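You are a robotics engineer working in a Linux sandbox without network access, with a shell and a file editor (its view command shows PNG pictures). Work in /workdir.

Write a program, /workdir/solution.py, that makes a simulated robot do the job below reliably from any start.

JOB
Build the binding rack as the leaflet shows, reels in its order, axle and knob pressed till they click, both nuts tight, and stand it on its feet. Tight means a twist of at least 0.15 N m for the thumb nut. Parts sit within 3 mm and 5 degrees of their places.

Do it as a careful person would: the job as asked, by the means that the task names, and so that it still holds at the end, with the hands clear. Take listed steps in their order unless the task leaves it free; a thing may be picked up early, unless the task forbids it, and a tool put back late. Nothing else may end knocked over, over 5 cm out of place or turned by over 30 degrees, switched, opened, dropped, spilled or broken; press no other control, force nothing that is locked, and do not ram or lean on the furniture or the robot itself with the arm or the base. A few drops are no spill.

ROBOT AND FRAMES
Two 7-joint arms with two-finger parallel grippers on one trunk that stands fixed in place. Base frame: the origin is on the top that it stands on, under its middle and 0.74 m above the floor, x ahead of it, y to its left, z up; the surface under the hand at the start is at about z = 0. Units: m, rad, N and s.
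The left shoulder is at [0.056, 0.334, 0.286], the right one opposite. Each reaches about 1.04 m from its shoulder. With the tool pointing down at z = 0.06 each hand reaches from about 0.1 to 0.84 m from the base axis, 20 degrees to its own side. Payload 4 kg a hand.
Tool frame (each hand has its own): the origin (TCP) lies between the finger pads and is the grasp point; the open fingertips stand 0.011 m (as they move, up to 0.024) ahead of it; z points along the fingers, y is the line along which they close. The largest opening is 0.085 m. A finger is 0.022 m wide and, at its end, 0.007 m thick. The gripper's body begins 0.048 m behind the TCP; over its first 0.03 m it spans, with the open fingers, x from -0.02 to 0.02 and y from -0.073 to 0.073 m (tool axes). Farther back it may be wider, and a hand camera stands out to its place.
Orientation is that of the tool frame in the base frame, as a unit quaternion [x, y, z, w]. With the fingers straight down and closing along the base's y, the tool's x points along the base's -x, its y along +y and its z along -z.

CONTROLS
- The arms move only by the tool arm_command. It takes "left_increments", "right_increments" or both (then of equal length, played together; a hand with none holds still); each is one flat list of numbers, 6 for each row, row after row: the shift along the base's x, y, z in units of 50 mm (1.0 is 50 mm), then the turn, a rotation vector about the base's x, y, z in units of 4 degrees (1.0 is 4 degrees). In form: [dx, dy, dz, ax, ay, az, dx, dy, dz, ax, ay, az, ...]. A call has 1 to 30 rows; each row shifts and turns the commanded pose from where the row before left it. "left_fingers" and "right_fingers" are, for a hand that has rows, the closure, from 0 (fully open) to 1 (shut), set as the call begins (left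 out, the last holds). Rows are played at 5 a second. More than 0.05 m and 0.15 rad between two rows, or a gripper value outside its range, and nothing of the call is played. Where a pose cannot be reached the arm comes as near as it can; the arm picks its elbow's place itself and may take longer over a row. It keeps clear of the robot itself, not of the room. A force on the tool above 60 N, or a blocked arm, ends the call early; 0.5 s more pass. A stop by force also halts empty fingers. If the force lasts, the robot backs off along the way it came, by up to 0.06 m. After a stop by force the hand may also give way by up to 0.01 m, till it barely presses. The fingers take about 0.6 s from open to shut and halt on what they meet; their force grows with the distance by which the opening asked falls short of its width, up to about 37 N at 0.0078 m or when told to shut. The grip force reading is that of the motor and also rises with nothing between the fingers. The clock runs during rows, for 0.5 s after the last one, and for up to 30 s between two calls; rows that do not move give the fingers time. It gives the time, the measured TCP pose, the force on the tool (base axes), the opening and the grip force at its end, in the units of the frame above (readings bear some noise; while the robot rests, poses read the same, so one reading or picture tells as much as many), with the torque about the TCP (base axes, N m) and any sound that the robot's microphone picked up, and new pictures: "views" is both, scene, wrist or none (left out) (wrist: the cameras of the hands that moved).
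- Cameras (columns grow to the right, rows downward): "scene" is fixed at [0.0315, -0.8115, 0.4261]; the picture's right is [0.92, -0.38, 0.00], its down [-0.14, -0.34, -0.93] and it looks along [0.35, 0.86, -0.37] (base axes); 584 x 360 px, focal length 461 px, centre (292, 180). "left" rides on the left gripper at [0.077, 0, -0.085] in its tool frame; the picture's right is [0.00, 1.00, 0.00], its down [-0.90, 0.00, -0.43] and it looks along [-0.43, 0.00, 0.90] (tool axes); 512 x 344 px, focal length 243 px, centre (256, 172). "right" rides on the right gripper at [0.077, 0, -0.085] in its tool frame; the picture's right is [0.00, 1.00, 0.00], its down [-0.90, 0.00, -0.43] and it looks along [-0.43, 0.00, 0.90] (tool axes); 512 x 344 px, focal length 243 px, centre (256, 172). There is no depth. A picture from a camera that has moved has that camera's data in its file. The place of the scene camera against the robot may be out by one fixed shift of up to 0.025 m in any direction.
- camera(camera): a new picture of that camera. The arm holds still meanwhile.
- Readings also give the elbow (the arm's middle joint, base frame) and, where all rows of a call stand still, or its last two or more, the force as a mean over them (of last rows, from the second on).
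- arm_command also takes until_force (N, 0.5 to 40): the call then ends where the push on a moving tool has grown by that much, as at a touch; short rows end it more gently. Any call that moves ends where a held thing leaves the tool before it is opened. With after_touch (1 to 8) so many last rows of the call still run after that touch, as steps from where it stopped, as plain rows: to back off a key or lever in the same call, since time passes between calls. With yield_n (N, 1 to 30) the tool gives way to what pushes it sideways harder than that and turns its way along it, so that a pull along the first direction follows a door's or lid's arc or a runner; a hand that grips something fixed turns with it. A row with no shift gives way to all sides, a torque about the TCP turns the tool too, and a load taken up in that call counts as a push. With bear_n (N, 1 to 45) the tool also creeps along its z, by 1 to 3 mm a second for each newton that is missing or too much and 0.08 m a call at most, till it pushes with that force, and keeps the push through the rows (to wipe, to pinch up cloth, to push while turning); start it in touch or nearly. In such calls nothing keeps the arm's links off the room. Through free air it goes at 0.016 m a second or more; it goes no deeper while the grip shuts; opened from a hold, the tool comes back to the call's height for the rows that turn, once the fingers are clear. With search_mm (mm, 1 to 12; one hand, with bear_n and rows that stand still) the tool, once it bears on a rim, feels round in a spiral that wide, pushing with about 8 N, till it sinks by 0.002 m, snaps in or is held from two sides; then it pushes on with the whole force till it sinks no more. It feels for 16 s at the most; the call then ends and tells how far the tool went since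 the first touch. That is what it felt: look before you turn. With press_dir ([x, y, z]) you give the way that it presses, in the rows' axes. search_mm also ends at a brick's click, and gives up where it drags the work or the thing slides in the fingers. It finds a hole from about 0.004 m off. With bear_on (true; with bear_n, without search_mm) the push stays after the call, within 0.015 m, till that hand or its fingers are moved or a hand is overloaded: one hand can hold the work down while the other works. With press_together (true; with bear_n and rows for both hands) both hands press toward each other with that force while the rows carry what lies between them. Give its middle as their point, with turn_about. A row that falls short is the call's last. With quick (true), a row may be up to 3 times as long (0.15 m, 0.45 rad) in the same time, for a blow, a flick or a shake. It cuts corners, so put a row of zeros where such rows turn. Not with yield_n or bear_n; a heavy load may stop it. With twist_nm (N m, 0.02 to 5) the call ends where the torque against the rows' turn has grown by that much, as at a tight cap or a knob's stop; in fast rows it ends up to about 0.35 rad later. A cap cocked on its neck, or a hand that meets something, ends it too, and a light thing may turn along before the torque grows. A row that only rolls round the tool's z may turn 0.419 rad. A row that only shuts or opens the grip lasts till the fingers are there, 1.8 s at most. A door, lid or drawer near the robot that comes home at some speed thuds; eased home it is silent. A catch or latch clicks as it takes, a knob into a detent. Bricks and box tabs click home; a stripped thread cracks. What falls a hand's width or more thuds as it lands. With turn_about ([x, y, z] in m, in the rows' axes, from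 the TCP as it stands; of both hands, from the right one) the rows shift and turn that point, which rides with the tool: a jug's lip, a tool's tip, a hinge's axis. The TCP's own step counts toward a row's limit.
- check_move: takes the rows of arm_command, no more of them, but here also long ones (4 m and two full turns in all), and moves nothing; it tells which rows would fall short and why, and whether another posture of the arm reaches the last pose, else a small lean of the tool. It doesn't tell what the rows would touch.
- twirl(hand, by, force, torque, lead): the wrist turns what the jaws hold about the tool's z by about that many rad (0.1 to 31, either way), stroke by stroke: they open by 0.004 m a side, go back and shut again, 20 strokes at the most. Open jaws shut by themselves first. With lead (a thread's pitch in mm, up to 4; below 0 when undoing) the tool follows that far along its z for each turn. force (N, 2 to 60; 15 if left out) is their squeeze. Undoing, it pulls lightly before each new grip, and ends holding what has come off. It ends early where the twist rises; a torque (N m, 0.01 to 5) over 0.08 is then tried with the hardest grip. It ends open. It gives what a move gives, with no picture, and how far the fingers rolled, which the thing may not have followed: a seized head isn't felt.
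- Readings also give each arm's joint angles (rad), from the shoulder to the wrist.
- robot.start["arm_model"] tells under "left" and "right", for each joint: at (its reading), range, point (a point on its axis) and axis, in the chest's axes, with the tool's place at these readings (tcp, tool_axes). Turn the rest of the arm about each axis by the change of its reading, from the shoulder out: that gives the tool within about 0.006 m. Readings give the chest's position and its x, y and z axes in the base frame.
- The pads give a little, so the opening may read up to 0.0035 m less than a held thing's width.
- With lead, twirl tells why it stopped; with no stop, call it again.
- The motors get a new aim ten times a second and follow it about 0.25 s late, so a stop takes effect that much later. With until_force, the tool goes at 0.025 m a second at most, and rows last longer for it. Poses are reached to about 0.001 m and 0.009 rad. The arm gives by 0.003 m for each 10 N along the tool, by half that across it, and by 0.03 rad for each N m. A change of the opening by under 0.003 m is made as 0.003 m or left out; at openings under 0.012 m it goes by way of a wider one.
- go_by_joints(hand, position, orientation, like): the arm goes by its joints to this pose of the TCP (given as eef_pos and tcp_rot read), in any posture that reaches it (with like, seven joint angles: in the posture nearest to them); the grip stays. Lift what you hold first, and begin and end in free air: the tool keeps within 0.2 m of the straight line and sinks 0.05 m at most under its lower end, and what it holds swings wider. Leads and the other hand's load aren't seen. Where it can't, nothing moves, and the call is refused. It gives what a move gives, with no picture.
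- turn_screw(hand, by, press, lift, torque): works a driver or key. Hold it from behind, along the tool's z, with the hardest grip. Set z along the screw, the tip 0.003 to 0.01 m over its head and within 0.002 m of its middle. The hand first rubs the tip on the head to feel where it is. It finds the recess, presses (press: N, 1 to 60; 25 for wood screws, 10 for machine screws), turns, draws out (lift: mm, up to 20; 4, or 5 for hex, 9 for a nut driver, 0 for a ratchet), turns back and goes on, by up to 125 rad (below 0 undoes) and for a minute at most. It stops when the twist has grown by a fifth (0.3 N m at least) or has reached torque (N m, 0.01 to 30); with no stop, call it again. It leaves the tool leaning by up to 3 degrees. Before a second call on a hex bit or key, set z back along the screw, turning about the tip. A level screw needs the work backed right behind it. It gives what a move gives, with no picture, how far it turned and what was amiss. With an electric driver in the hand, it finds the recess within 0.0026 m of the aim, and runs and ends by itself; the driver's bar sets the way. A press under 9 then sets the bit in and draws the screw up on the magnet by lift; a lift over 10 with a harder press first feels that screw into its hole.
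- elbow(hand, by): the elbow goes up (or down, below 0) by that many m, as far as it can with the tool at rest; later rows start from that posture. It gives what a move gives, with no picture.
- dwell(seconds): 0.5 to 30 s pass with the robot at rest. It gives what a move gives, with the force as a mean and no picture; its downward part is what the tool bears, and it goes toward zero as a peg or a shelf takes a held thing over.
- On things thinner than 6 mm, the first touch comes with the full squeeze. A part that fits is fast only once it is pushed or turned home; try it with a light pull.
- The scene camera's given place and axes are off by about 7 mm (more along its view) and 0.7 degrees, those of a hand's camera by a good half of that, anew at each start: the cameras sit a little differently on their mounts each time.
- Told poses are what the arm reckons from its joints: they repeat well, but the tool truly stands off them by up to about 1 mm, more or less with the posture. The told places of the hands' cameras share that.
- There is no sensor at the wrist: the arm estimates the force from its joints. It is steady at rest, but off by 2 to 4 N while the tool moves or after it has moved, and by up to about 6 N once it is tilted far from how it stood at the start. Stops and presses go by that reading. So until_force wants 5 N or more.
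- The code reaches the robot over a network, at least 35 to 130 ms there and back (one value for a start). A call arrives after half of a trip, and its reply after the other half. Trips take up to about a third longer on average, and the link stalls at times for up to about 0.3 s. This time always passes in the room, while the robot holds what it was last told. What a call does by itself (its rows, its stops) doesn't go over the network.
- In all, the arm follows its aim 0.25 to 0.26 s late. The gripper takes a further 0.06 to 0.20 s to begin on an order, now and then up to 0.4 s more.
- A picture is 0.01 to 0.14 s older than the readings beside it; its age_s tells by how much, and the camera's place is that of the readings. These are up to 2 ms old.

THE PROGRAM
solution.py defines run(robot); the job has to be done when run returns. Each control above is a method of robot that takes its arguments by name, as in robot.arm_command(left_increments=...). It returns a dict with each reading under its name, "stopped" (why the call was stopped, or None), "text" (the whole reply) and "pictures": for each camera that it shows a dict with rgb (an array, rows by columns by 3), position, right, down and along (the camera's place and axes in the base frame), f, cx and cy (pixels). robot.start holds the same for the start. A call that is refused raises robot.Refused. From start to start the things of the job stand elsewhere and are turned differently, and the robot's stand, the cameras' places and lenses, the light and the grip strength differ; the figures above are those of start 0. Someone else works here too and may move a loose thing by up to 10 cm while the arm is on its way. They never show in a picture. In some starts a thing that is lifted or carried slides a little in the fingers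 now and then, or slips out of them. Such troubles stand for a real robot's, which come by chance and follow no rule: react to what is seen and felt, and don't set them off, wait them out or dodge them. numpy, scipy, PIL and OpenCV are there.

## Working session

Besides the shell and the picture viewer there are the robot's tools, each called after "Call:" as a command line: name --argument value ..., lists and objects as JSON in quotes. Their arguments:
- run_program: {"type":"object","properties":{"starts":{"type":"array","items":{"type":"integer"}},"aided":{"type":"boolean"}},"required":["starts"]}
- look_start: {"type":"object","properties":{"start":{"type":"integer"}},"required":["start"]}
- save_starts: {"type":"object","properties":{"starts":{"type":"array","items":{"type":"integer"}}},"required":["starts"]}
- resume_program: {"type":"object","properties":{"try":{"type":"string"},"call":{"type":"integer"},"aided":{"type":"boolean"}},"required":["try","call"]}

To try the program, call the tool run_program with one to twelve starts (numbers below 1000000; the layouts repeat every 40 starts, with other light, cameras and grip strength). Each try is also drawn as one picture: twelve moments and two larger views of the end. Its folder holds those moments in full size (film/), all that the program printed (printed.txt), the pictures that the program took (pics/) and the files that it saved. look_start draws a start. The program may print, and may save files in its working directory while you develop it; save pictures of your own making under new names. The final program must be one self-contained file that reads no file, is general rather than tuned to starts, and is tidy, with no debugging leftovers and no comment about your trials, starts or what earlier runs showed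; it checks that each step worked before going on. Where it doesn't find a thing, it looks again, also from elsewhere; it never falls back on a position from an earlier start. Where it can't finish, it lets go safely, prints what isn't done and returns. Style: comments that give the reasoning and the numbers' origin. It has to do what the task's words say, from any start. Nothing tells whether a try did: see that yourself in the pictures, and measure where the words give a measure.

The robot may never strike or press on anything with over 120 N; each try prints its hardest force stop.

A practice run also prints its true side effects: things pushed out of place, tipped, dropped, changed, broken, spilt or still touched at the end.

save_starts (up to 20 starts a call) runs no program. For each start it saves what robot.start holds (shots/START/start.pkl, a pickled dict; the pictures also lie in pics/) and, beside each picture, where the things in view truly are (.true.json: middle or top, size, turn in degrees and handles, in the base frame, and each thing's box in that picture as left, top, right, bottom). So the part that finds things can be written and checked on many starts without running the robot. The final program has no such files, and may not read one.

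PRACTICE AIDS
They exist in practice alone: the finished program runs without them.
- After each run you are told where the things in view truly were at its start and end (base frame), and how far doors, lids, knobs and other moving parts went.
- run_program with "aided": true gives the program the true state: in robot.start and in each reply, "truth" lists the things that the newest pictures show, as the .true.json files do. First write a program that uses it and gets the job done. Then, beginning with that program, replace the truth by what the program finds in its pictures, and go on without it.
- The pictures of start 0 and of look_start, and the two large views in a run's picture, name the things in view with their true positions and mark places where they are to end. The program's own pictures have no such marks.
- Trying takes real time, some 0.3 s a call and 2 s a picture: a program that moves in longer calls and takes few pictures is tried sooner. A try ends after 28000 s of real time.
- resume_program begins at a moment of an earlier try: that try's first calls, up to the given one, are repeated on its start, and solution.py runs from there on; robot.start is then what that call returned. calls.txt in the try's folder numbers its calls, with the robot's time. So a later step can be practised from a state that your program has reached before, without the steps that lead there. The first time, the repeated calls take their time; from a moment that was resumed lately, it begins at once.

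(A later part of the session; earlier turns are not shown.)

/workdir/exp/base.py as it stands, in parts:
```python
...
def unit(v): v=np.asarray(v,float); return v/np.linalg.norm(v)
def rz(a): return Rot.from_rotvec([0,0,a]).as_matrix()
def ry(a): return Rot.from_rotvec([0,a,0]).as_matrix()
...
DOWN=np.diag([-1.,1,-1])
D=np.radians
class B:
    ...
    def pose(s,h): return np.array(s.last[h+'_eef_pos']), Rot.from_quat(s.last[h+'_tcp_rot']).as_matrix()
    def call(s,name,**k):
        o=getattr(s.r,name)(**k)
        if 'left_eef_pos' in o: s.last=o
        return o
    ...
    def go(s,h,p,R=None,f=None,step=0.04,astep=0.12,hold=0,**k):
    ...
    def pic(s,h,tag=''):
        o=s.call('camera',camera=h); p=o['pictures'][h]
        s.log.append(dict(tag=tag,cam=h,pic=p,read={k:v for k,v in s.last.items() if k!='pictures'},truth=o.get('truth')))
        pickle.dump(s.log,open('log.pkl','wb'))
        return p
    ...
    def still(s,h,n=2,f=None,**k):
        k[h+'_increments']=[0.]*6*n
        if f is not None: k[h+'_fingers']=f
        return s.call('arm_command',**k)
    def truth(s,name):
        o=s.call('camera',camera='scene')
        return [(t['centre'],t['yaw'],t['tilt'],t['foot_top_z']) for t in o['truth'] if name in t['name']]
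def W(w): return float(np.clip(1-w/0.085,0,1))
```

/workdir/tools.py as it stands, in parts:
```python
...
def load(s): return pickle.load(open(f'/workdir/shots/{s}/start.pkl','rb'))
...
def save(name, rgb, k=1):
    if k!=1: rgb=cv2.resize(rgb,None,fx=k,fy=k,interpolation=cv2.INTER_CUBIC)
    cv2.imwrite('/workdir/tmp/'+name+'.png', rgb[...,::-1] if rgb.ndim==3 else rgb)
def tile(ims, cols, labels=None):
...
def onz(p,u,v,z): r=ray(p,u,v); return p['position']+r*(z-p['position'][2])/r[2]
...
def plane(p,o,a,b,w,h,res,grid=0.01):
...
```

View /workdir/tmp/a.png

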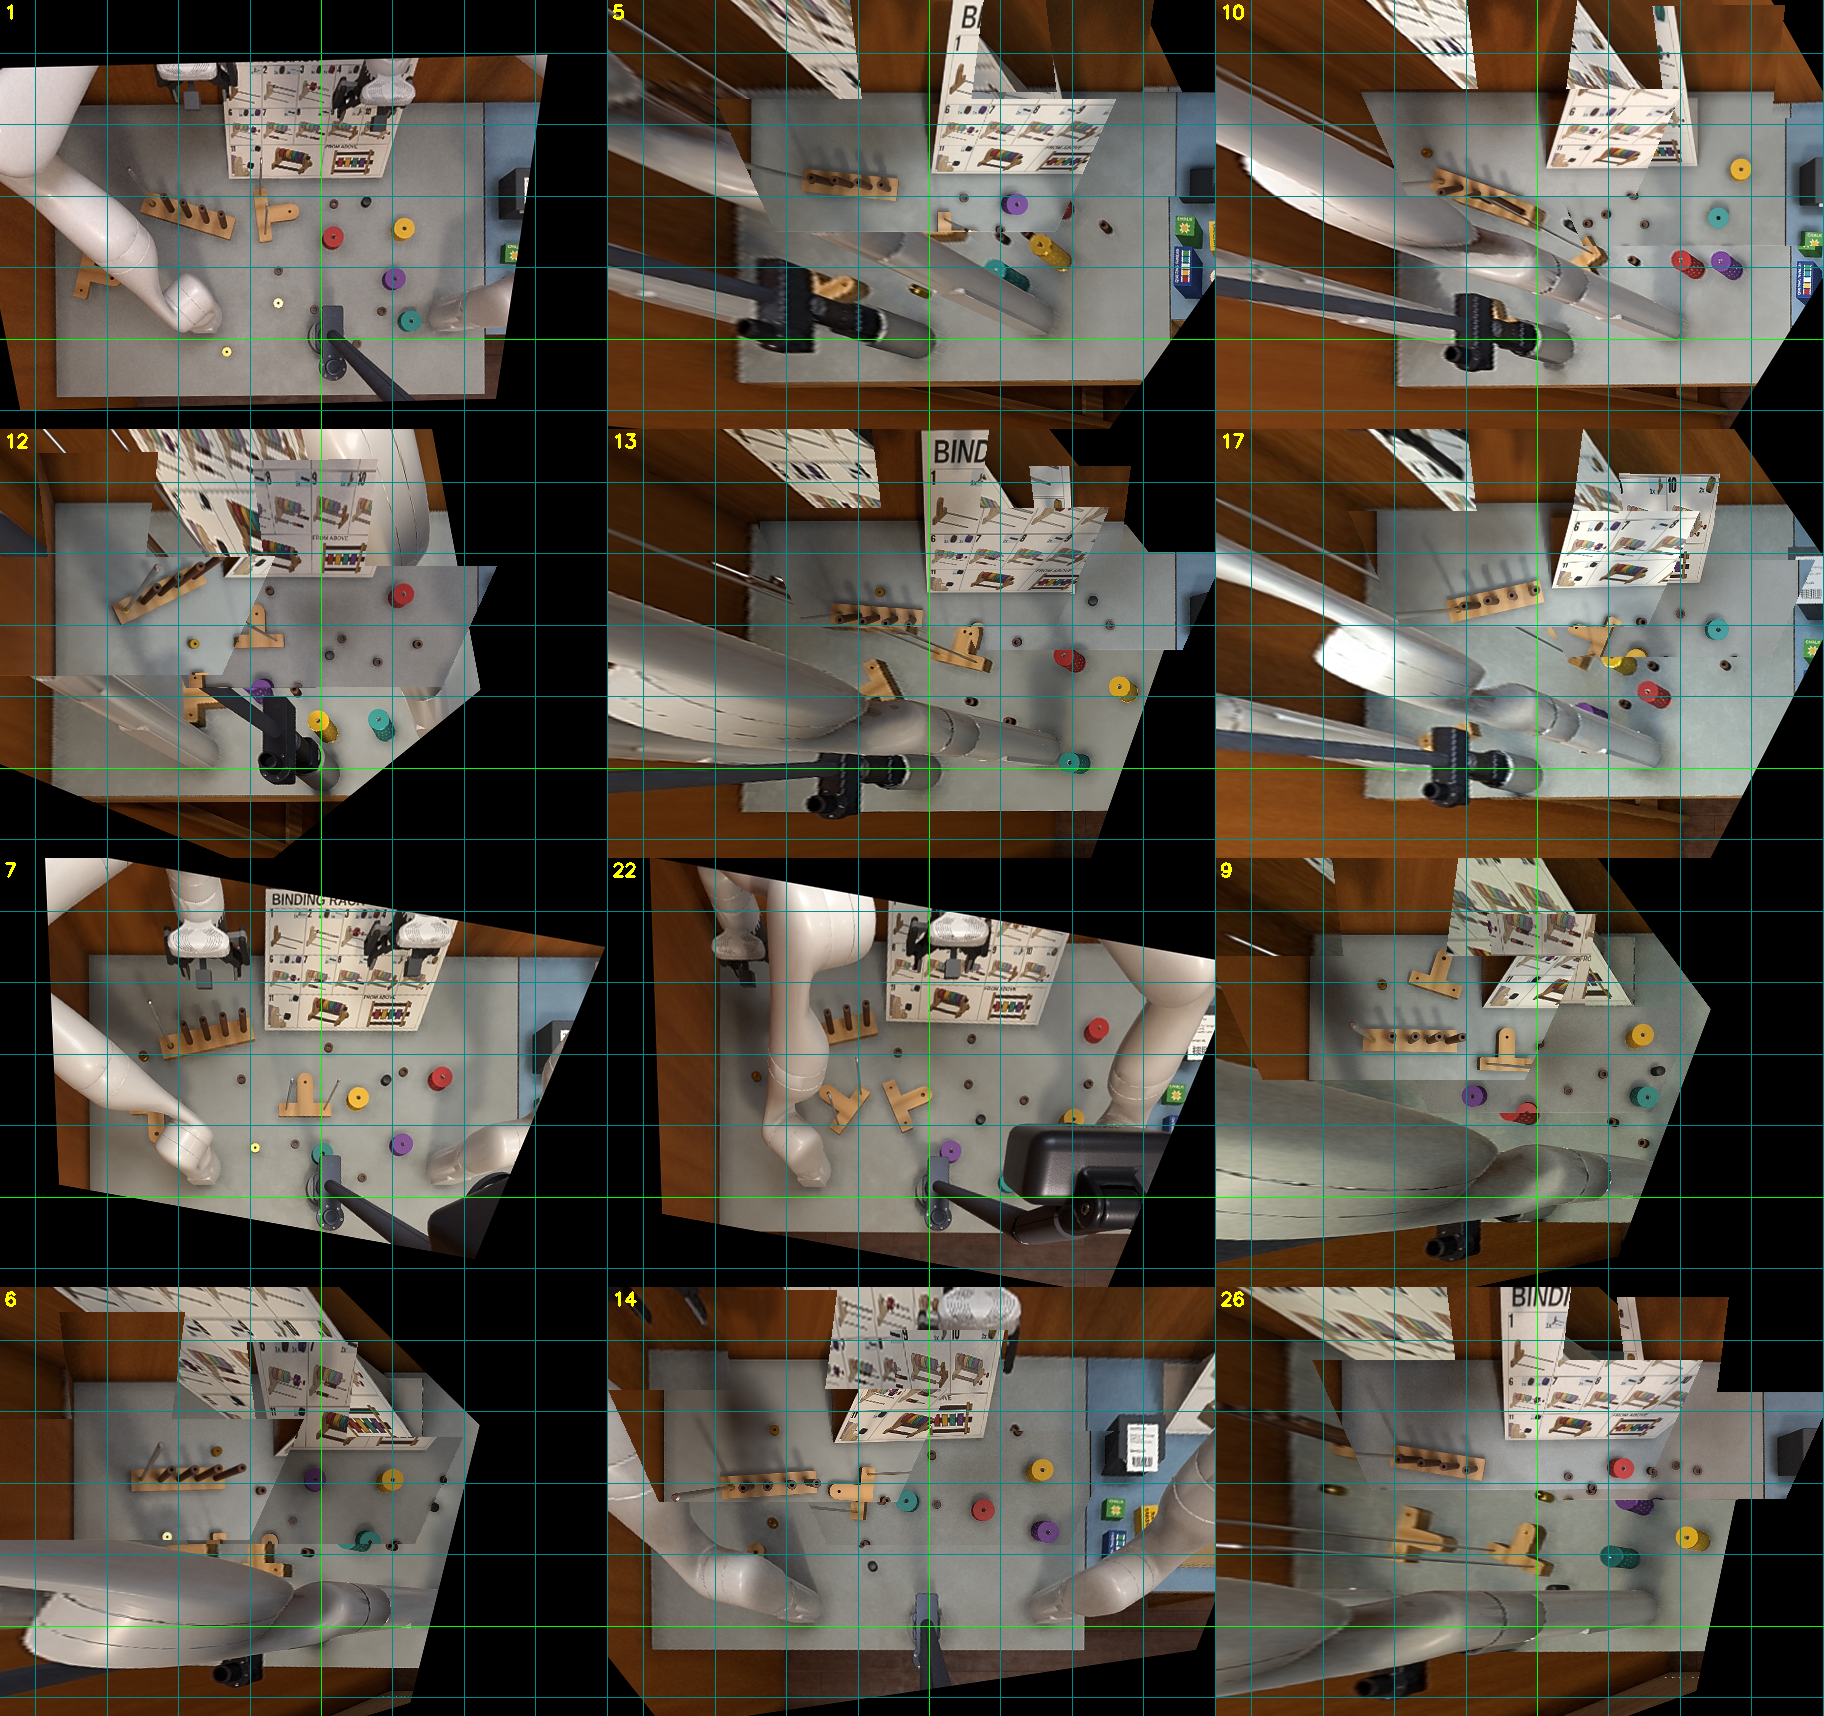

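```bash
cd /workdir; mkdir -p src; cat > exp/kin.py <<'E'
def turn_about(axis, angle):
    angle=np.asarray(angle,float)[...,None,None]
    K=np.array([[0,-axis[2],axis[1]],[axis[2],0,-axis[0]],[-axis[1],axis[0],0]])
    return np.eye(3)+np.sin(angle)*K+(1-np.cos(angle))*(K@K)
class Kin:
    def __init__(s,start,h):
        m=start['arm_model'][h]; A=np.array(start['chest axes']).T; c=np.array(start['chest position'])
        s.at=np.array(m['at']); s.lim=np.array(m['range'])[:,1]
        s.pt=np.array(m['point'])@A.T+c; s.ax=np.array([unit(a) for a in m['axis']])@A.T
        s.tcp=A@m['tcp']+c; s.R=A@np.array(m['tool_axes']).T
        pts,ax,p,R=s.fk(np.zeros(7))
        s.at=np.zeros(7); s.pt,s.ax,s.tcp,s.R=pts,ax,p,R
        s.sign=np.sign([ax[i][2 if i%2==0 else 1] for i in range(7)])
        s.S=np.array([pts[0,0],pts[0,1],pts[1,2]]); s.l1=pts[3,2]-pts[1,2]; s.l2=pts[5,2]-pts[3,2]; s.l3=p[2]-pts[5,2]
    def fk(s,q):
        q=np.asarray(q,float); R=np.broadcast_to(np.eye(3),q.shape[:-1]+(3,3)); t=np.zeros(q.shape[:-1]+(3,)); P=[];A=[]
        for i in range(7):
            p=R@s.pt[i]+t; P.append(p); A.append(R@s.ax[i])
            R=R@turn_about(s.ax[i],q[...,i]-s.at[i]); t=p-R@s.pt[i]
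        return np.stack(P,-2),np.stack(A,-2),R@s.tcp+t,R@s.R
    def ik(s,p,R,sw,flip=1):
        Wr=np.asarray(p)-R[:,2]*s.l3; d=Wr-s.S; L=np.linalg.norm(d); u=d/L
        q4=np.arccos(np.clip((L*L-s.l1**2-s.l2**2)/(2*s.l1*s.l2),-1,1))
        al=(s.l1**2-s.l2**2+L*L)/(2*L); r=np.sqrt(max(s.l1**2-al*al,0))
        up=unit(np.array([0,0,1.])-u*u[2]); side=np.cross(up,u)
        E=s.S+u*al+r*(np.cos(sw)*up+np.sin(sw)*side)
        z=(E-s.S)/s.l1; y=unit(np.cross(z,Wr-E))*s.sign[3]; U=np.stack([np.cross(y,z),y,z],1)
        def zyz(M,f):
            return np.array([np.arctan2(f*M[1,2],f*M[0,2]),f*np.arccos(np.clip(M[2,2],-1,1)),np.arctan2(f*M[2,1],-f*M[2,0])])
        a=zyz(U,1); F=U@ry(q4*s.sign[3]); b=zyz(F.T@R@s.R.T,flip)
        q=np.r_[a,q4*s.sign[3],b]*s.sign
        for _ in range(4):
            P,A,pp,RR=s.fk(q); J=np.r_[np.cross(A,pp-P).T,A.T]
            e=np.r_[p-pp,Rot.from_matrix(R@RR.T).as_rotvec()]
            q=q+J.T@np.linalg.solve(J@J.T+1e-5*np.eye(6),e)
        return q
    def swivel(s,q):
        P=s.fk(q)[0]; u=unit(P[5]-s.S); up=unit(np.array([0,0,1.])-u*u[2]); side=np.cross(up,u); e=P[3]-s.S
        return np.arctan2(e@side,e@up)
def tool(yaw,lean=0): return rz(D(yaw))@ry(D(-lean))@DOWN
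E
cat > exp/e4.py <<'E'
def run(robot):
    b=B(robot); K={h:Kin(robot.start,h) for h in ('left','right')}
    def rep(h,tag):
        q=np.array(b.last[h+'_joint angles']); print(tag,'t',b.last['t'],b.pose(h)[0],'q',q,'sw %.0f'%np.degrees(K[h].swivel(q)),'fkerr',np.round((K[h].fk(q)[2]-b.pose(h)[0])*1000,1),[l for l in b.last['text'].split('\n') if not l.startswith(('left_','right_','chest','t:','left joints','right joints'))])
    def jump(h,p,R,sw):
        q=K[h].ik(np.array(p),R,D(sw)); print('want',q)
        try: b.call('go_by_joints',hand=h,position=list(p),orientation=list(Rot.from_matrix(R).as_quat()),like=list(q)); rep(h,'jump')
        except robot.Refused as e: print('refused',e)
    for h,sg in (('right',-1),('left',1)):
        rep(h,'start')
        for yaw,lean,sw,p in ((sg*-90,0,0,[0.38,sg*0.25,0.45]),(180,0,0,[0.38,sg*0.25,0.45]),(180,0,-sg*25,[0.38,sg*0.25,0.45]),(180,35,0,[0.28,sg*0.25,0.45]),(sg*-60,35,0,[0.38,sg*0.15,0.45]),(sg*90,35,0,[0.38,sg*0.3,0.45])):
            print('--',h,yaw,lean,sw)
            R=tool(yaw,lean); jump(h,p,R,sw)
            b.still(h,10); rep(h,'still')
            b.go(h,np.array(p)-[0,0,0.02],R,step=0.002); rep(h,'down 2 slow')
            b.go(h,np.array(p)-[0,0,0.17],R); rep(h,'down 17')
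            b.go(h,p,R); rep(h,'up')
        jump(h,[0.38,sg*0.33,0.45],tool(180),0)
E
cat exp/base.py exp/kin.py exp/e4.py > solution.py; python3 -c "
exec(open('exp/base.py').read()+open('exp/kin.py').read())
from tools import *
d=load(0)
for h in ('left','right'):
    k=Kin(d,h); print(k.pt,k.ax,k.tcp,k.R,k.l1,k.l2,k.l3); q=np.array(d[h+'_joint angles']); sw=k.swivel(q); print(q,sw,k.ik(np.array(d[h+'_eef_pos']),DOWN,sw))
for l in pickle.load(open('runs/005_start0/log.pkl','rb')): print(l['tag'],[(t['name'],t['centre'],t['size']) for t in l['truth'] if 'nut' in t['name'] or 'knob' in t['name'] or 'hold' in t['name'] or 'leaf' in t['name']])
print(set(t['name'] for s in range(28) for t in truth(s)), [t for t in truth(20) if 'knob' in t['name']])
"
```

```text
[[0.0599 0.33   0.1575]
 [0.0599 0.3354 0.2858]
 [0.0599 0.3417 0.4962]
 [0.0598 0.3354 0.7066]
 [0.0598 0.329  0.915 ]
 [0.0598 0.3288 1.021 ]
 [0.0599 0.3286 1.1885]] [[ 0.      0.     -1.    ]
 [-0.0005  1.      0.    ]
 [ 0.0001 -0.      1.    ]
 [-0.0004  1.      0.0001]
 [ 0.0001 -0.0001  1.    ]
 [-0.0004  1.      0.0001]
 [ 0.0002 -0.0001  1.    ]] [0.0599 0.3286 1.3305] [[-1.      0.0003  0.0002]
 [-0.0003 -1.     -0.0001]
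 [ 0.0002 -0.0001  1.    ]] 0.42076462895750405 0.3143913009783097 0.3095000643364796
[-0.738  0.503 -1.286  1.567  0.485  1.438  2.56 ] 0.640244046208552 [-0.7473  0.5213 -1.3197  1.5663  0.5075  1.4505  2.5397]
[[ 0.0601 -0.33    0.1575]
 [ 0.0601 -0.3353  0.2858]
 [ 0.0602 -0.3417  0.4962]
 [ 0.0602 -0.3353  0.7066]
 [ 0.0601 -0.3289  0.915 ]
 [ 0.0602 -0.3288  1.0209]
 [ 0.0602 -0.3286  1.1884]] [[ 0.      0.      1.    ]
 [-0.0004  1.      0.    ]
 [-0.0001 -0.     -1.    ]
 [-0.0003  1.      0.    ]
 [-0.0001 -0.0001 -1.    ]
 [-0.0004  1.      0.    ]
 [-0.0001  0.0001 -1.    ]] [ 0.0603 -0.3286  1.3304] [[-1.      0.0003  0.0001]
 [-0.0003 -1.     -0.0001]
 [ 0.0001 -0.0001  1.    ]] 0.42081494513102885 0.31431873110412734 0.3095000612270207
[-0.127  0.351 -0.77   1.588  0.251  1.306  2.464] -0.31950839214837307 [-0.1642  0.3665 -0.8292  1.5876  0.277   1.31    2.4373]
step2 []
frame top []
rod tops []
cheek []
axle top []
axle side []
nut []
sleeves []
reel []
reel top []
knob []
frame side []
{'reel axle', 'binding reel', 'thumb nut', 'axle knob', 'rack frame', 'rail sleeve', 'end cheek', 'rail holder', 'spacer ring'} [{'name': 'axle knob', 'centre': [0.151, -0.298, 0.01], 'size': [0.026, 0.026, 0.02], 'yaw': 176.0, 'tilt': 0, 'foot_top_z': [0.0, 0.02], 'box': [250, 229, 259, 238]}]
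```

Call:
run_program --starts '[0]'

```text
start 0: the program ran to its end; ended at 207 s after 64 calls; force stops 0; side effects: none; picture: runs/007_start0/film.png
truly, at the start (base frame, m): rack frame middle [0.291, 0.066, 0.107], turned 92.0 degrees; spacer ring middle [0.42, -0.174, 0.005], turned 16.0 degrees; binding reel middle [0.168, -0.228, 0.015], turned 67.0 degrees; spacer ring middle [0.197, -0.053, 0.005], turned 90.0 degrees; binding reel middle [0.371, -0.259, 0.015], turned -16.0 degrees; spacer ring middle [0.431, -0.421, 0.005], turned 173.0 degrees; binding reel middle [0.155, -0.135, 0.015], turned 23.0 degrees; spacer ring middle [0.408, 0.02, 0.005], turned -145.0 degrees; binding reel middle [0.374, -0.071, 0.015], turned 26.0 degrees; spacer ring middle [0.236, -0.292, 0.005], turned -77.0 degrees; rail sleeve middle [0.474, 0.337, 0.06], turned -89.0 degrees; rail sleeve middle [0.475, 0.287, 0.06], turned -89.0 degrees; rail sleeve middle [0.475, 0.237, 0.06], turned -89.0 degrees; rail sleeve middle [0.476, 0.187, 0.06], turned -89.0 degrees; end cheek middle [0.241, 0.253, 0.007], turned -74.0 degrees; reel axle middle [0.473, 0.39, 0.11], turned -89.0 degrees
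truly, at the end (base frame, m): rack frame middle [0.291, 0.066, 0.107], turned 92.0 degrees; spacer ring middle [0.42, -0.174, 0.005], turned 16.0 degrees; binding reel middle [0.168, -0.228, 0.015], turned 67.0 degrees; spacer ring middle [0.197, -0.053, 0.005], turned 90.0 degrees; binding reel middle [0.371, -0.259, 0.015], turned -16.0 degrees; spacer ring middle [0.431, -0.421, 0.005], turned 173.0 degrees; binding reel middle [0.155, -0.135, 0.015], turned 23.0 degrees; spacer ring middle [0.408, 0.02, 0.005], turned -145.0 degrees; binding reel middle [0.374, -0.071, 0.015], turned 26.0 degrees; spacer ring middle [0.236, -0.292, 0.005], turned -77.0 degrees; rail sleeve middle [0.474, 0.337, 0.06], turned -89.0 degrees; rail sleeve middle [0.475, 0.287, 0.06], turned -89.0 degrees; rail sleeve middle [0.475, 0.237, 0.06], turned -89.0 degrees; rail sleeve middle [0.476, 0.187, 0.06], turned -89.0 degrees; end cheek middle [0.241, 0.253, 0.007], turned -74.0 degrees; reel axle middle [0.473, 0.39, 0.11], turned -89.0 degrees
.478  1.885 -0.265  1.25   0.119] sw -21 fkerr [-0.5  0.4  0.2] []
up t 151.7 [0.3805 0.2496 0.4504] q [ 1.578  0.147  1.59   1.381 -0.152  1.761 -0.019] sw -16 fkerr [-0.7  0.2 -0.1] []
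-- left 180 35 0
want [ 0.1962  0.2191  0.0007  1.3299 -0.1371  2.1898 -0.2402]
refused it found no way there; nothing moved
still t 154.4 [0.3802 0.2499 0.4502] q [ 1.569  0.15   1.585  1.381 -0.154  1.765 -0.016] sw -17 fkerr [-1.2  0.2 -0.4] []
down 2 slow t 166.3 [0.285  0.2533 0.4347] q [-0.696  0.389 -1.302  1.375  0.042  2.047 -0.649] sw 32 fkerr [-0.1  0.   0.3] []
down 17 t 167.7 [0.2803 0.2504 0.28  ] q [-0.56   0.595 -1.175  1.733  0.166  1.679 -0.717] sw 37 fkerr [-0.4  0.3 -0.1] []
up t 169.3 [0.2791 0.2514 0.4181] q [-0.614  0.442 -1.26   1.414  0.045  2.051 -0.703] sw 34 fkerr [-0.4  0.1  0.1] ['left hand out of reach, approached as far as the arm can: row 5 (row 5: joint 6 at its end (1 is at the shoulder); short by 0.032 m and 0.017 rad)']
-- left -60 35 0
want [-3.0497  0.1952 -3.0778  1.7512 -0.5229  1.2774 -2.046 ]
jump t 175.7 [0.3801 0.1497 0.45  ] q [-2.855  0.194 -2.929  1.749 -0.485  1.25  -2.084] sw -1 fkerr [-0.2  0.1  0.2] []
still t 178.3 [0.3801 0.1499 0.4499] q [-2.855  0.195 -2.929  1.751 -0.485  1.25  -2.084] sw -1 fkerr [-0.9 -0.  -0.2] []
down 2 slow t 180.9 [0.3801 0.1498 0.4298] q [-2.482  0.204 -2.651  1.799 -0.401  1.148 -2.164] sw 6 fkerr [0.5 0.5 0.7] []
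down 17 t 182.4 [0.3804 0.1501 0.2805] q [-2.299  0.073 -2.372  2.204 -0.686  0.747 -1.698] sw 1 fkerr [0.3 0.6 0.1] []
up t 184.1 [0.3795 0.1502 0.4498] q [-2.354  0.22  -2.573  1.738 -0.351  1.183 -2.238] sw 9 fkerr [-0.1 -0.5  1. ] []
-- left 90 35 0
want [0.5731 0.1604 0.0011 1.4025 0.5333 1.8928 1.0901]
jump t 194.4 [0.3794 0.3    0.4505] q [ 0.531  0.157 -0.051  1.403  0.536  1.894  1.086] sw 2 fkerr [-0.  -0.5 -0.2] []
still t 197.0 [0.3795 0.3001 0.4504] q [ 0.529  0.157 -0.051  1.403  0.536  1.894  1.086] sw 2 fkerr [-0.1  0.1 -0.1] []
down 2 slow t 199.8 [0.3798 0.3001 0.4293] q [ 0.529  0.166 -0.052  1.464  0.531  1.845  1.044] sw 2 fkerr [0.  0.6 0.2] []
down 17 t 201.2 [0.3802 0.3001 0.2802] q [ 0.562  0.269 -0.014  1.831  0.513  1.433  0.815] sw 1 fkerr [-0.3  0.2 -0. ] []
up t 202.7 [0.3795 0.3001 0.4505] q [ 0.55   0.157 -0.023  1.401  0.531  1.894  1.093] sw 2 fkerr [-0.2  0.1  0.1] []
want [-0.002   0.0247  0.0018  1.3767 -0.0001  1.74    0.0043]
jump t 206.7 [0.3803 0.3302 0.4499] q [ 0.138  0.023  0.148  1.379 -0.005  1.744  0.01 ] sw 1 fkerr [-0.7 -0.4 -0. ] []
```

```bash
cd /workdir; cat $(ls -d runs/* | tail -1)/printed.txt | cut -c1-260 | sed 's/  */ /g'
```

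```text
start t 0.0 [ 0.431 -0.1593 0.2915] q [-0.127 0.351 -0.77 1.588 0.251 1.306 2.464] sw -18 fkerr [-0.4 -0. 0.3] []
-- right 90 0 0
want [ 0.2423 0.0475 0.0022 1.3527 -0.0001 1.7413 -1.8113]
jump t 13.0 [ 0.38 -0.2501 0.4496] q [ 0.15 0.052 -0.098 1.347 0.005 1.744 -1.815] sw -2 fkerr [0.1 0.3 0.8] []
still t 15.6 [ 0.3799 -0.25 0.4496] q [ 0.15 0.052 -0.098 1.347 0.005 1.744 -1.815] sw -2 fkerr [0.2 0.2 0.8] []
down 2 slow t 18.2 [ 0.38 -0.2501 0.43 ] q [ 0.152 0.042 -0.099 1.422 0.009 1.674 -1.827] sw -2 fkerr [0.3 0.4 0.4] []
down 17 t 19.6 [ 0.3797 -0.2504 0.2792] q [ 0.145 0.094 -0.101 1.855 0.007 1.194 -1.817] sw -2 fkerr [0.6 0.3 0.2] []
up t 21.3 [ 0.3802 -0.2487 0.4512] q [ 0.155 0.051 -0.094 1.346 0.003 1.744 -1.815] sw -2 fkerr [-0.2 -0.1 -0.2] []
-- right 180 0 0
want [ 0.2425 0.0475 0.0021 1.3526 -0.0001 1.7413 -0.2407]
jump t 26.6 [ 0.3799 -0.25 0.4495] q [ 0.105 0.051 -0.143 1.351 0.003 1.74 -0.248] sw -2 fkerr [-0.4 0.3 0.1] []
still t 29.1 [ 0.3799 -0.25 0.4496] q [ 0.106 0.051 -0.141 1.351 0.003 1.74 -0.248] sw -2 fkerr [-0.3 0. 0. ] []
down 2 slow t 31.7 [ 0.3802 -0.2501 0.4299] q [ 0.108 0.049 -0.145 1.415 0.01 1.682 -0.253] sw -2 fkerr [-0. 0.2 0.5] []
down 17 t 33.2 [ 0.3796 -0.25 0.2797] q [ 0.103 0.089 -0.15 1.861 0.014 1.187 -0.25 ] sw -2 fkerr [-0.3 -0.1 -0.1] []
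up t 34.8 [ 0.38 -0.2505 0.4506] q [ 0.11 0.051 -0.141 1.349 0.007 1.74 -0.25 ] sw -2 fkerr [ 0.1 0.7 -0.4] []
-- right 180 0 25
want [ 1.5771 0.1853 1.6481 1.3819 -0.1886 1.7707 0.0341]
jump t 40.0 [ 0.38 -0.2498 0.45 ] q [ 1.58 0.162 1.607 1.381 -0.159 1.763 -0.002] sw 18 fkerr [ 0.2 0.4 -0.1] []
still t 42.6 [ 0.38 -0.2499 0.45 ] q [ 1.578 0.162 1.607 1.381 -0.159 1.765 -0.002] sw 18 fkerr [-0.3 -0.1 -0.1] []
down 2 slow t 45.3 [ 0.3798 -0.2499 0.4302] q [ 1.649 0.143 1.649 1.456 -0.147 1.691 -0.017] sw 16 fkerr [ 0.4 0.1 -0.1] []
down 17 t 46.8 [ 0.3799 -0.2499 0.2803] q [ 1.442 0.257 1.484 1.881 -0.271 1.253 0.127] sw 21 fkerr [0.6 0.1 0.4] []
up t 48.4 [ 0.3803 -0.2504 0.4496] q [ 1.614 0.15 1.635 1.389 -0.155 1.752 -0.009] sw 17 fkerr [ 0.1 -0.2 0.1] []
-- right 180 35 0
want [ 0.1958 0.2183 0.0012 1.3307 -0.1372 2.1899 -0.2402]
refused it found no way there; nothing moved
still t 51.1 [ 0.3797 -0.2504 0.4492] q [ 1.607 0.152 1.63 1.389 -0.157 1.756 -0.007] sw 17 fkerr [-0.2 0.1 0.1] []
down 2 slow t 63.0 [ 0.2815 -0.2534 0.4327] q [-0.674 0.375 -1.255 1.386 0.026 2.051 -0.628] sw -30 fkerr [-0.2 0.3 0.2] []
down 17 t 64.5 [ 0.2798 -0.25 0.2808] q [-0.548 0.571 -1.141 1.733 0.15 1.676 -0.691] sw -35 fkerr [-0. -0. 0.3] []
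up t 66.0 [ 0.2794 -0.2501 0.4186] q [-0.621 0.454 -1.279 1.412 0.044 2.051 -0.721] sw -35 fkerr [-0.4 -0.3 0. ] ['right hand out of reach, approached as far as the arm can: row 5 (row 5: joint 6 at its end (1 is at the shoulder); short by 0.032 m and 0.
-- right 60 35 0
want [-3.0502 0.1957 -3.0774 1.7516 -0.5227 1.2777 -2.046 ]
jump t 72.5 [ 0.3804 -0.1502 0.4497] q [-2.859 0.194 -2.929 1.751 -0.487 1.25 -2.082] sw 1 fkerr [-0.3 -0.1 -0.1] []
still t 75.1 [ 0.3803 -0.1501 0.4499] q [-2.857 0.194 -2.929 1.751 -0.487 1.25 -2.082] sw 1 fkerr [-0.5 0.5 -0.3] []
down 2 slow t 77.7 [ 0.3796 -0.1501 0.4302] q [-2.491 0.204 -2.658 1.799 -0.401 1.152 -2.152] sw -6 fkerr [ 0.2 -0.3 -0. ] []
down 17 t 79.0 [ 0.3801 -0.1502 0.2796] q [-2.292 0.073 -2.37 2.204 -0.681 0.744 -1.716] sw -1 fkerr [0.3 0.2 0.5] []
up t 80.7 [ 0.3799 -0.15 0.4506] q [-2.363 0.222 -2.574 1.742 -0.358 1.182 -2.224] sw -9 fkerr [-0.4 -0.5 0.2] []
-- right -90 35 0
want [0.5729 0.1598 0.0015 1.4033 0.5332 1.893 1.0897]
jump t 91.1 [ 0.3802 -0.3004 0.4495] q [ 0.534 0.161 -0.051 1.407 0.545 1.894 1.079] sw -2 fkerr [0.4 0. 0.1] []
still t 93.7 [ 0.3802 -0.3004 0.4494] q [ 0.534 0.161 -0.051 1.407 0.545 1.894 1.079] sw -2 fkerr [0.4 0. 0.2] []
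down 2 slow t 96.3 [ 0.3798 -0.3 0.4307] q [ 0.527 0.164 -0.051 1.459 0.527 1.847 1.049] sw -2 fkerr [ 0.2 -0.2 0. ] []
down 17 t 97.9 [ 0.3799 -0.3004 0.2799] q [ 0.559 0.264 -0.014 1.834 0.511 1.428 0.824] sw -1 fkerr [ 0.1 -0. 0.3] []
up t 99.4 [ 0.3797 -0.2999 0.451 ] q [ 0.55 0.155 -0.023 1.4 0.531 1.894 1.093] sw -2 fkerr [-0.2 -0. 0.3] []
want [-0.0025 0.024 0.0022 1.3774 -0.0001 1.7402 0.0044]
jump t 103.3 [ 0.38 -0.3302 0.4499] q [ 0.157 0.021 0.169 1.381 -0.005 1.742 0.01 ] sw -1 fkerr [-0.1 0.1 -0. ] []
start t 103.3 [0.4569 0.2944 0.3097] q [-0.74 0.503 -1.286 1.567 0.485 1.438 2.56 ] sw 37 fkerr [ 0.1 0.6 -0.3] []
-- left -90 0 0
want [ 0.2427 0.0482 0.0018 1.352 -0.0001 1.7412 -1.8112]
jump t 116.7 [0.3801 0.2501 0.45 ] q [ 0.086 0.054 -0.169 1.347 0.012 1.742 -1.82 ] sw 2 fkerr [-0.1 0.4 -0. ] []
still t 119.3 [0.3802 0.2501 0.45 ] q [ 0.086 0.054 -0.169 1.347 0.012 1.742 -1.82 ] sw 2 fkerr [-0.2 0.4 -0. ] []
down 2 slow t 122.1 [0.3797 0.2504 0.4307] q [ 0.084 0.045 -0.169 1.417 0.01 1.679 -1.819] sw 2 fkerr [-0.3 -0.2 0.4] []
down 17 t 123.5 [0.3802 0.2499 0.2793] q [ 0.084 0.098 -0.169 1.852 0.014 1.196 -1.829] sw 2 fkerr [-0.4 0.2 0.1] []
up t 125.1 [0.3802 0.2492 0.4499] q [ 0.094 0.052 -0.157 1.349 0.005 1.738 -1.822] sw 2 fkerr [0.1 0.2 0.1] []
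-- left 180 0 0
want [ 0.2428 0.0483 0.0017 1.3519 -0.0001 1.7412 -0.2406]
jump t 130.4 [0.38 0.2497 0.4503] q [ 0.25 0.047 0.01 1.353 -0.002 1.742 -0.236] sw 1 fkerr [-0.7 0.2 -0.2] []
still t 133.0 [0.38 0.2497 0.4503] q [ 0.25 0.047 0.01 1.353 -0.002 1.742 -0.237] sw 1 fkerr [-0.7 0.2 -0.2] []
down 2 slow t 135.8 [0.3796 0.2501 0.4303] q [ 0.248 0.04 0.009 1.424 -0.002 1.677 -0.244] sw 1 fkerr [-0.1 0.1 -0. ] []
down 17 t 137.1 [0.3807 0.25 0.2793] q [ 0.241 0.094 -0.005 1.855 0.005 1.196 -0.246] sw 1 fkerr [-0.4 -0.2 -0.1] []
up t 138.7 [0.3792 0.2499 0.4511] q [ 0.237 0.04 -0.002 1.356 -0.003 1.737 -0.236] sw 1 fkerr [-0.4 0.2 0.4] []
-- left 180 0 -25
want [ 1.5743 0.1855 1.6444 1.3812 -0.1888 1.7705 0.0339]
jump t 143.6 [0.3807 0.2504 0.4499] q [ 1.587 0.161 1.62 1.384 -0.164 1.761 0. ] sw -18 fkerr [-0.8 -0.2 -0.2] []
still t 146.2 [0.3806 0.2501 0.4499] q [ 1.585 0.162 1.618 1.382 -0.164 1.761 0. ] sw -18 fkerr [-0.1 -0.1 0.3] []
down 2 slow t 148.7 [0.3793 0.2497 0.4299] q [ 1.646 0.15 1.653 1.456 -0.15 1.695 -0.007] sw -16 fkerr [-0.2 0.7 0.1] []
down 17 t 150.1 [0.3795 0.2507 0.2796] q [ 1.44 0.251 1.478 1.885 -0.265 1.25 0.119] sw -21 fkerr [-0.5 0.4 0.2] []
up t 151.7 [0.3805 0.2496 0.4504] q [ 1.578 0.147 1.59 1.381 -0.152 1.761 -0.019] sw -16 fkerr [-0.7 0.2 -0.1] []
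-- left 180 35 0
want [ 0.1962 0.2191 0.0007 1.3299 -0.1371 2.1898 -0.2402]
refused it found no way there; nothing moved
still t 154.4 [0.3802 0.2499 0.4502] q [ 1.569 0.15 1.585 1.381 -0.154 1.765 -0.016] sw -17 fkerr [-1.2 0.2 -0.4] []
down 2 slow t 166.3 [0.285 0.2533 0.4347] q [-0.696 0.389 -1.302 1.375 0.042 2.047 -0.649] sw 32 fkerr [-0.1 0. 0.3] []
down 17 t 167.7 [0.2803 0.2504 0.28 ] q [-0.56 0.595 -1.175 1.733 0.166 1.679 -0.717] sw 37 fkerr [-0.4 0.3 -0.1] []
up t 169.3 [0.2791 0.2514 0.4181] q [-0.614 0.442 -1.26 1.414 0.045 2.051 -0.703] sw 34 fkerr [-0.4 0.1 0.1] ['left hand out of reach, approached as far as the arm can: row 5 (row 5: joint 6 at its end (1 is at the shoulder); short by 0.032 m and 0.017 
-- left -60 35 0
want [-3.0497 0.1952 -3.0778 1.7512 -0.5229 1.2774 -2.046 ]
jump t 175.7 [0.3801 0.1497 0.45 ] q [-2.855 0.194 -2.929 1.749 -0.485 1.25 -2.084] sw -1 fkerr [-0.2 0.1 0.2] []
still t 178.3 [0.3801 0.1499 0.4499] q [-2.855 0.195 -2.929 1.751 -0.485 1.25 -2.084] sw -1 fkerr [-0.9 -0. -0.2] []
down 2 slow t 180.9 [0.3801 0.1498 0.4298] q [-2.482 0.204 -2.651 1.799 -0.401 1.148 -2.164] sw 6 fkerr [0.5 0.5 0.7] []
down 17 t 182.4 [0.3804 0.1501 0.2805] q [-2.299 0.073 -2.372 2.204 -0.686 0.747 -1.698] sw 1 fkerr [0.3 0.6 0.1] []
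up t 184.1 [0.3795 0.1502 0.4498] q [-2.354 0.22 -2.573 1.738 -0.351 1.183 -2.238] sw 9 fkerr [-0.1 -0.5 1. ] []
-- left 90 35 0
want [0.5731 0.1604 0.0011 1.4025 0.5333 1.8928 1.0901]
jump t 194.4 [0.3794 0.3 0.4505] q [ 0.531 0.157 -0.051 1.403 0.536 1.894 1.086] sw 2 fkerr [-0. -0.5 -0.2] []
still t 197.0 [0.3795 0.3001 0.4504] q [ 0.529 0.157 -0.051 1.403 0.536 1.894 1.086] sw 2 fkerr [-0.1 0.1 -0.1] []
down 2 slow t 199.8 [0.3798 0.3001 0.4293] q [ 0.529 0.166 -0.052 1.464 0.531 1.845 1.044] sw 2 fkerr [0. 0.6 0.2] []
down 17 t 201.2 [0.3802 0.3001 0.2802] q [ 0.562 0.269 -0.014 1.831 0.513 1.433 0.815] sw 1 fkerr [-0.3 0.2 -0. ] []
up t 202.7 [0.3795 0.3001 0.4505] q [ 0.55 0.157 -0.023 1.401 0.531 1.894 1.093] sw 2 fkerr [-0.2 0.1 0.1] []
want [-0.002 0.0247 0.0018 1.3767 -0.0001 1.74 0.0043]
jump t 206.7 [0.3803 0.3302 0.4499] q [ 0.138 0.023 0.148 1.379 -0.005 1.744 0.01 ] sw 1 fkerr [-0.7 -0.4 -0. ] []
```

```bash
cd /workdir; cat >> exp/kin.py <<'E'
def jumpto(b,K,h,p,R,sw=0):
    q=K[h].ik(np.array(p,float),R,D(sw))
    if abs(q[2])>1.6: q[0]-=np.sign(q[0])*np.pi; q[2]-=np.sign(q[2])*np.pi; q[1]*=-1
    try: b.call('go_by_joints',hand=h,position=[float(x) for x in p],orientation=list(Rot.from_matrix(R).as_quat()),like=list(np.clip(q,-3,3)))
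    except Exception as e: print('refused',p,q,e)
def campose(target,dist,R):
    return np.asarray(target)-R@np.array([-0.43,0,0.903])*dist-R@np.array([0.077,0,-0.085])
E
cat > exp/e5.py <<'E'
def run(robot):
    b=B(robot); K={h:Kin(robot.start,h) for h in ('left','right')}
    jumpto(b,K,'right',[0.42,-0.18,0.36],tool(180))
    R=tool(-90,60); jumpto(b,K,'left',campose([0.44,-0.18,0.44],0.33,R),R); b.pic('left','hand side')
    b.still('right',1,f=W(0.024)); b.pic('left','hand side shut')
    jumpto(b,K,'right',[0.42,-0.18,0.36],tool(90)); b.pic('left','hand front shut')
    b.still('right',1,f=0); b.pic('left','hand front')
    jumpto(b,K,'left',[0.38,0.30,0.40],tool(-90)); b.pic('left','l')
    h='right'
    R=tool(180,25); jumpto(b,K,h,campose([0.02,-0.02,0.08],0.42,R),R); b.pic(h,'mast')
    R=tool(110,45); jumpto(b,K,h,campose([0.05,0.0,0.15],0.33,R)+[0.08,0,0.03],R); b.pic(h,'mast2')
    R=tool(90,45); jumpto(b,K,h,campose([0.62,-0.1,0.15],0.35,R),R); b.pic(h,'leaflet side')
    for yaw,lean,d in ((90,0,0.45),(180,0,0.45),(-90,0,0.45),(-90,-25,0.25),(180,0,0.25),(90,0,0.25),(90,33,0.25),(50,0,0.2)):
        R=tool(yaw,lean); p=campose([0.33,-0.24,0.0],d,R)
        jumpto(b,K,h,[p[0],p[1],max(p[2],0.25)],R); b.go(h,p,R,hold=1); b.pic(h,'cal'); b.go(h,[p[0],p[1],max(p[2],0.25)],R)
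E
cat exp/base.py exp/kin.py exp/e5.py > solution.py
```

```text
(no output)
```

Call:
run_program --starts '[0]'

```text
start 0: the program ran to its end; ended at 103 s after 49 calls; force stops 0; side effects: none; picture: runs/008_start0/film.png
truly, at the start (base frame, m): rack frame middle [0.291, 0.066, 0.107], turned 92.0 degrees; spacer ring middle [0.42, -0.174, 0.005], turned 16.0 degrees; binding reel middle [0.168, -0.228, 0.015], turned 67.0 degrees; spacer ring middle [0.197, -0.053, 0.005], turned 90.0 degrees; binding reel middle [0.371, -0.259, 0.015], turned -16.0 degrees; spacer ring middle [0.431, -0.421, 0.005], turned 173.0 degrees; binding reel middle [0.155, -0.135, 0.015], turned 23.0 degrees; spacer ring middle [0.408, 0.02, 0.005], turned -145.0 degrees; binding reel middle [0.374, -0.071, 0.015], turned 26.0 degrees; spacer ring middle [0.236, -0.292, 0.005], turned -77.0 degrees; rail sleeve middle [0.474, 0.337, 0.06], turned -89.0 degrees; rail sleeve middle [0.475, 0.287, 0.06], turned -89.0 degrees; rail sleeve middle [0.475, 0.237, 0.06], turned -89.0 degrees; rail sleeve middle [0.476, 0.187, 0.06], turned -89.0 degrees; end cheek middle [0.241, 0.253, 0.007], turned -74.0 degrees; reel axle middle [0.473, 0.39, 0.11], turned -89.0 degrees
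truly, at the end (base frame, m): rack frame middle [0.291, 0.066, 0.107], turned 92.0 degrees; spacer ring middle [0.42, -0.174, 0.005], turned 16.0 degrees; binding reel middle [0.168, -0.228, 0.015], turned 67.0 degrees; spacer ring middle [0.197, -0.053, 0.005], turned 90.0 degrees; binding reel middle [0.371, -0.259, 0.015], turned -16.0 degrees; spacer ring middle [0.431, -0.421, 0.005], turned 173.0 degrees; binding reel middle [0.155, -0.135, 0.015], turned 23.0 degrees; spacer ring middle [0.408, 0.02, 0.005], turned -145.0 degrees; binding reel middle [0.374, -0.071, 0.015], turned 26.0 degrees; spacer ring middle [0.236, -0.292, 0.005], turned -77.0 degrees; rail sleeve middle [0.474, 0.337, 0.06], turned -89.0 degrees; rail sleeve middle [0.475, 0.287, 0.06], turned -89.0 degrees; rail sleeve middle [0.475, 0.237, 0.06], turned -89.0 degrees; rail sleeve middle [0.476, 0.187, 0.06], turned -89.0 degrees; end cheek middle [0.241, 0.253, 0.007], turned -74.0 degrees; reel axle middle [0.473, 0.39, 0.11], turned -89.0 degrees
```

```bash
cd /workdir; python3 -c "
from tools import *
L={l['tag']:l for l in pickle.load(open(sorted(glob.glob('runs/*'))[-1]+'/log.pkl','rb'))}
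ims=[plane(L[t]['pic'],[0.42,-0.18,0.46],[1,0,0],[0,0,1],0.26,0.30,0.0005,0.02) for t in ('hand side','hand front shut','hand front')]
a=tile(ims,3)
b=tile([L[t]['pic']['rgb'][::-1,::-1] for t in ('mast','mast2','leaflet side')],3)
save('a',np.vstack([a[:,:1536],b]))
p=load(0)['pictures']['left']; print(onz(p,418,245,0),onz(p,512,15,0))
for s in range(28):
    for t in truth(s):
        if t['name'] in('thumb nut','rail holder'): print(s,t)
"
```

```text
[0.73885054 0.63635759 0.        ] [0.32939746 0.64647544 0.        ]
6 {'name': 'thumb nut', 'centre': [0.495, 0.297, 0.007], 'size': [0.026, 0.026, 0.013], 'yaw': 153.0, 'tilt': 0, 'foot_top_z': [0.0, 0.013], 'box': [345, 153, 355, 161]}
10 {'name': 'thumb nut', 'centre': [0.523, 0.307, 0.007], 'size': [0.026, 0.026, 0.013], 'yaw': 165.0, 'tilt': 0, 'foot_top_z': [0.0, 0.013]}
13 {'name': 'thumb nut', 'centre': [0.488, 0.145, 0.007], 'size': [0.026, 0.026, 0.013], 'yaw': -91.0, 'tilt': 0, 'foot_top_z': [0.0, 0.013], 'box': [330, 136, 338, 143]}
15 {'name': 'thumb nut', 'centre': [0.566, 0.243, 0.007], 'size': [0.026, 0.026, 0.013], 'yaw': 114.0, 'tilt': 0, 'foot_top_z': [0.0, 0.013], 'box': [275, 177, 283, 183]}
20 {'name': 'thumb nut', 'centre': [0.349, 0.468, 0.007], 'size': [0.026, 0.026, 0.013], 'yaw': 40.0, 'tilt': 0, 'foot_top_z': [0.0, 0.013]}
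20 {'name': 'rail holder', 'centre': [0.519, 0.278, 0.02], 'size': [0.255, 0.06, 0.04], 'yaw': -97.0, 'tilt': 0, 'foot_top_z': [0.0, 0.04], 'box': [249, 177, 285, 193]}
24 {'name': 'thumb nut', 'centre': [0.339, 0.271, 0.007], 'size': [0.026, 0.026, 0.013], 'yaw': 80.0, 'tilt': 0, 'foot_top_z': [0.0, 0.013], 'box': [261, 169, 272, 176]}
```

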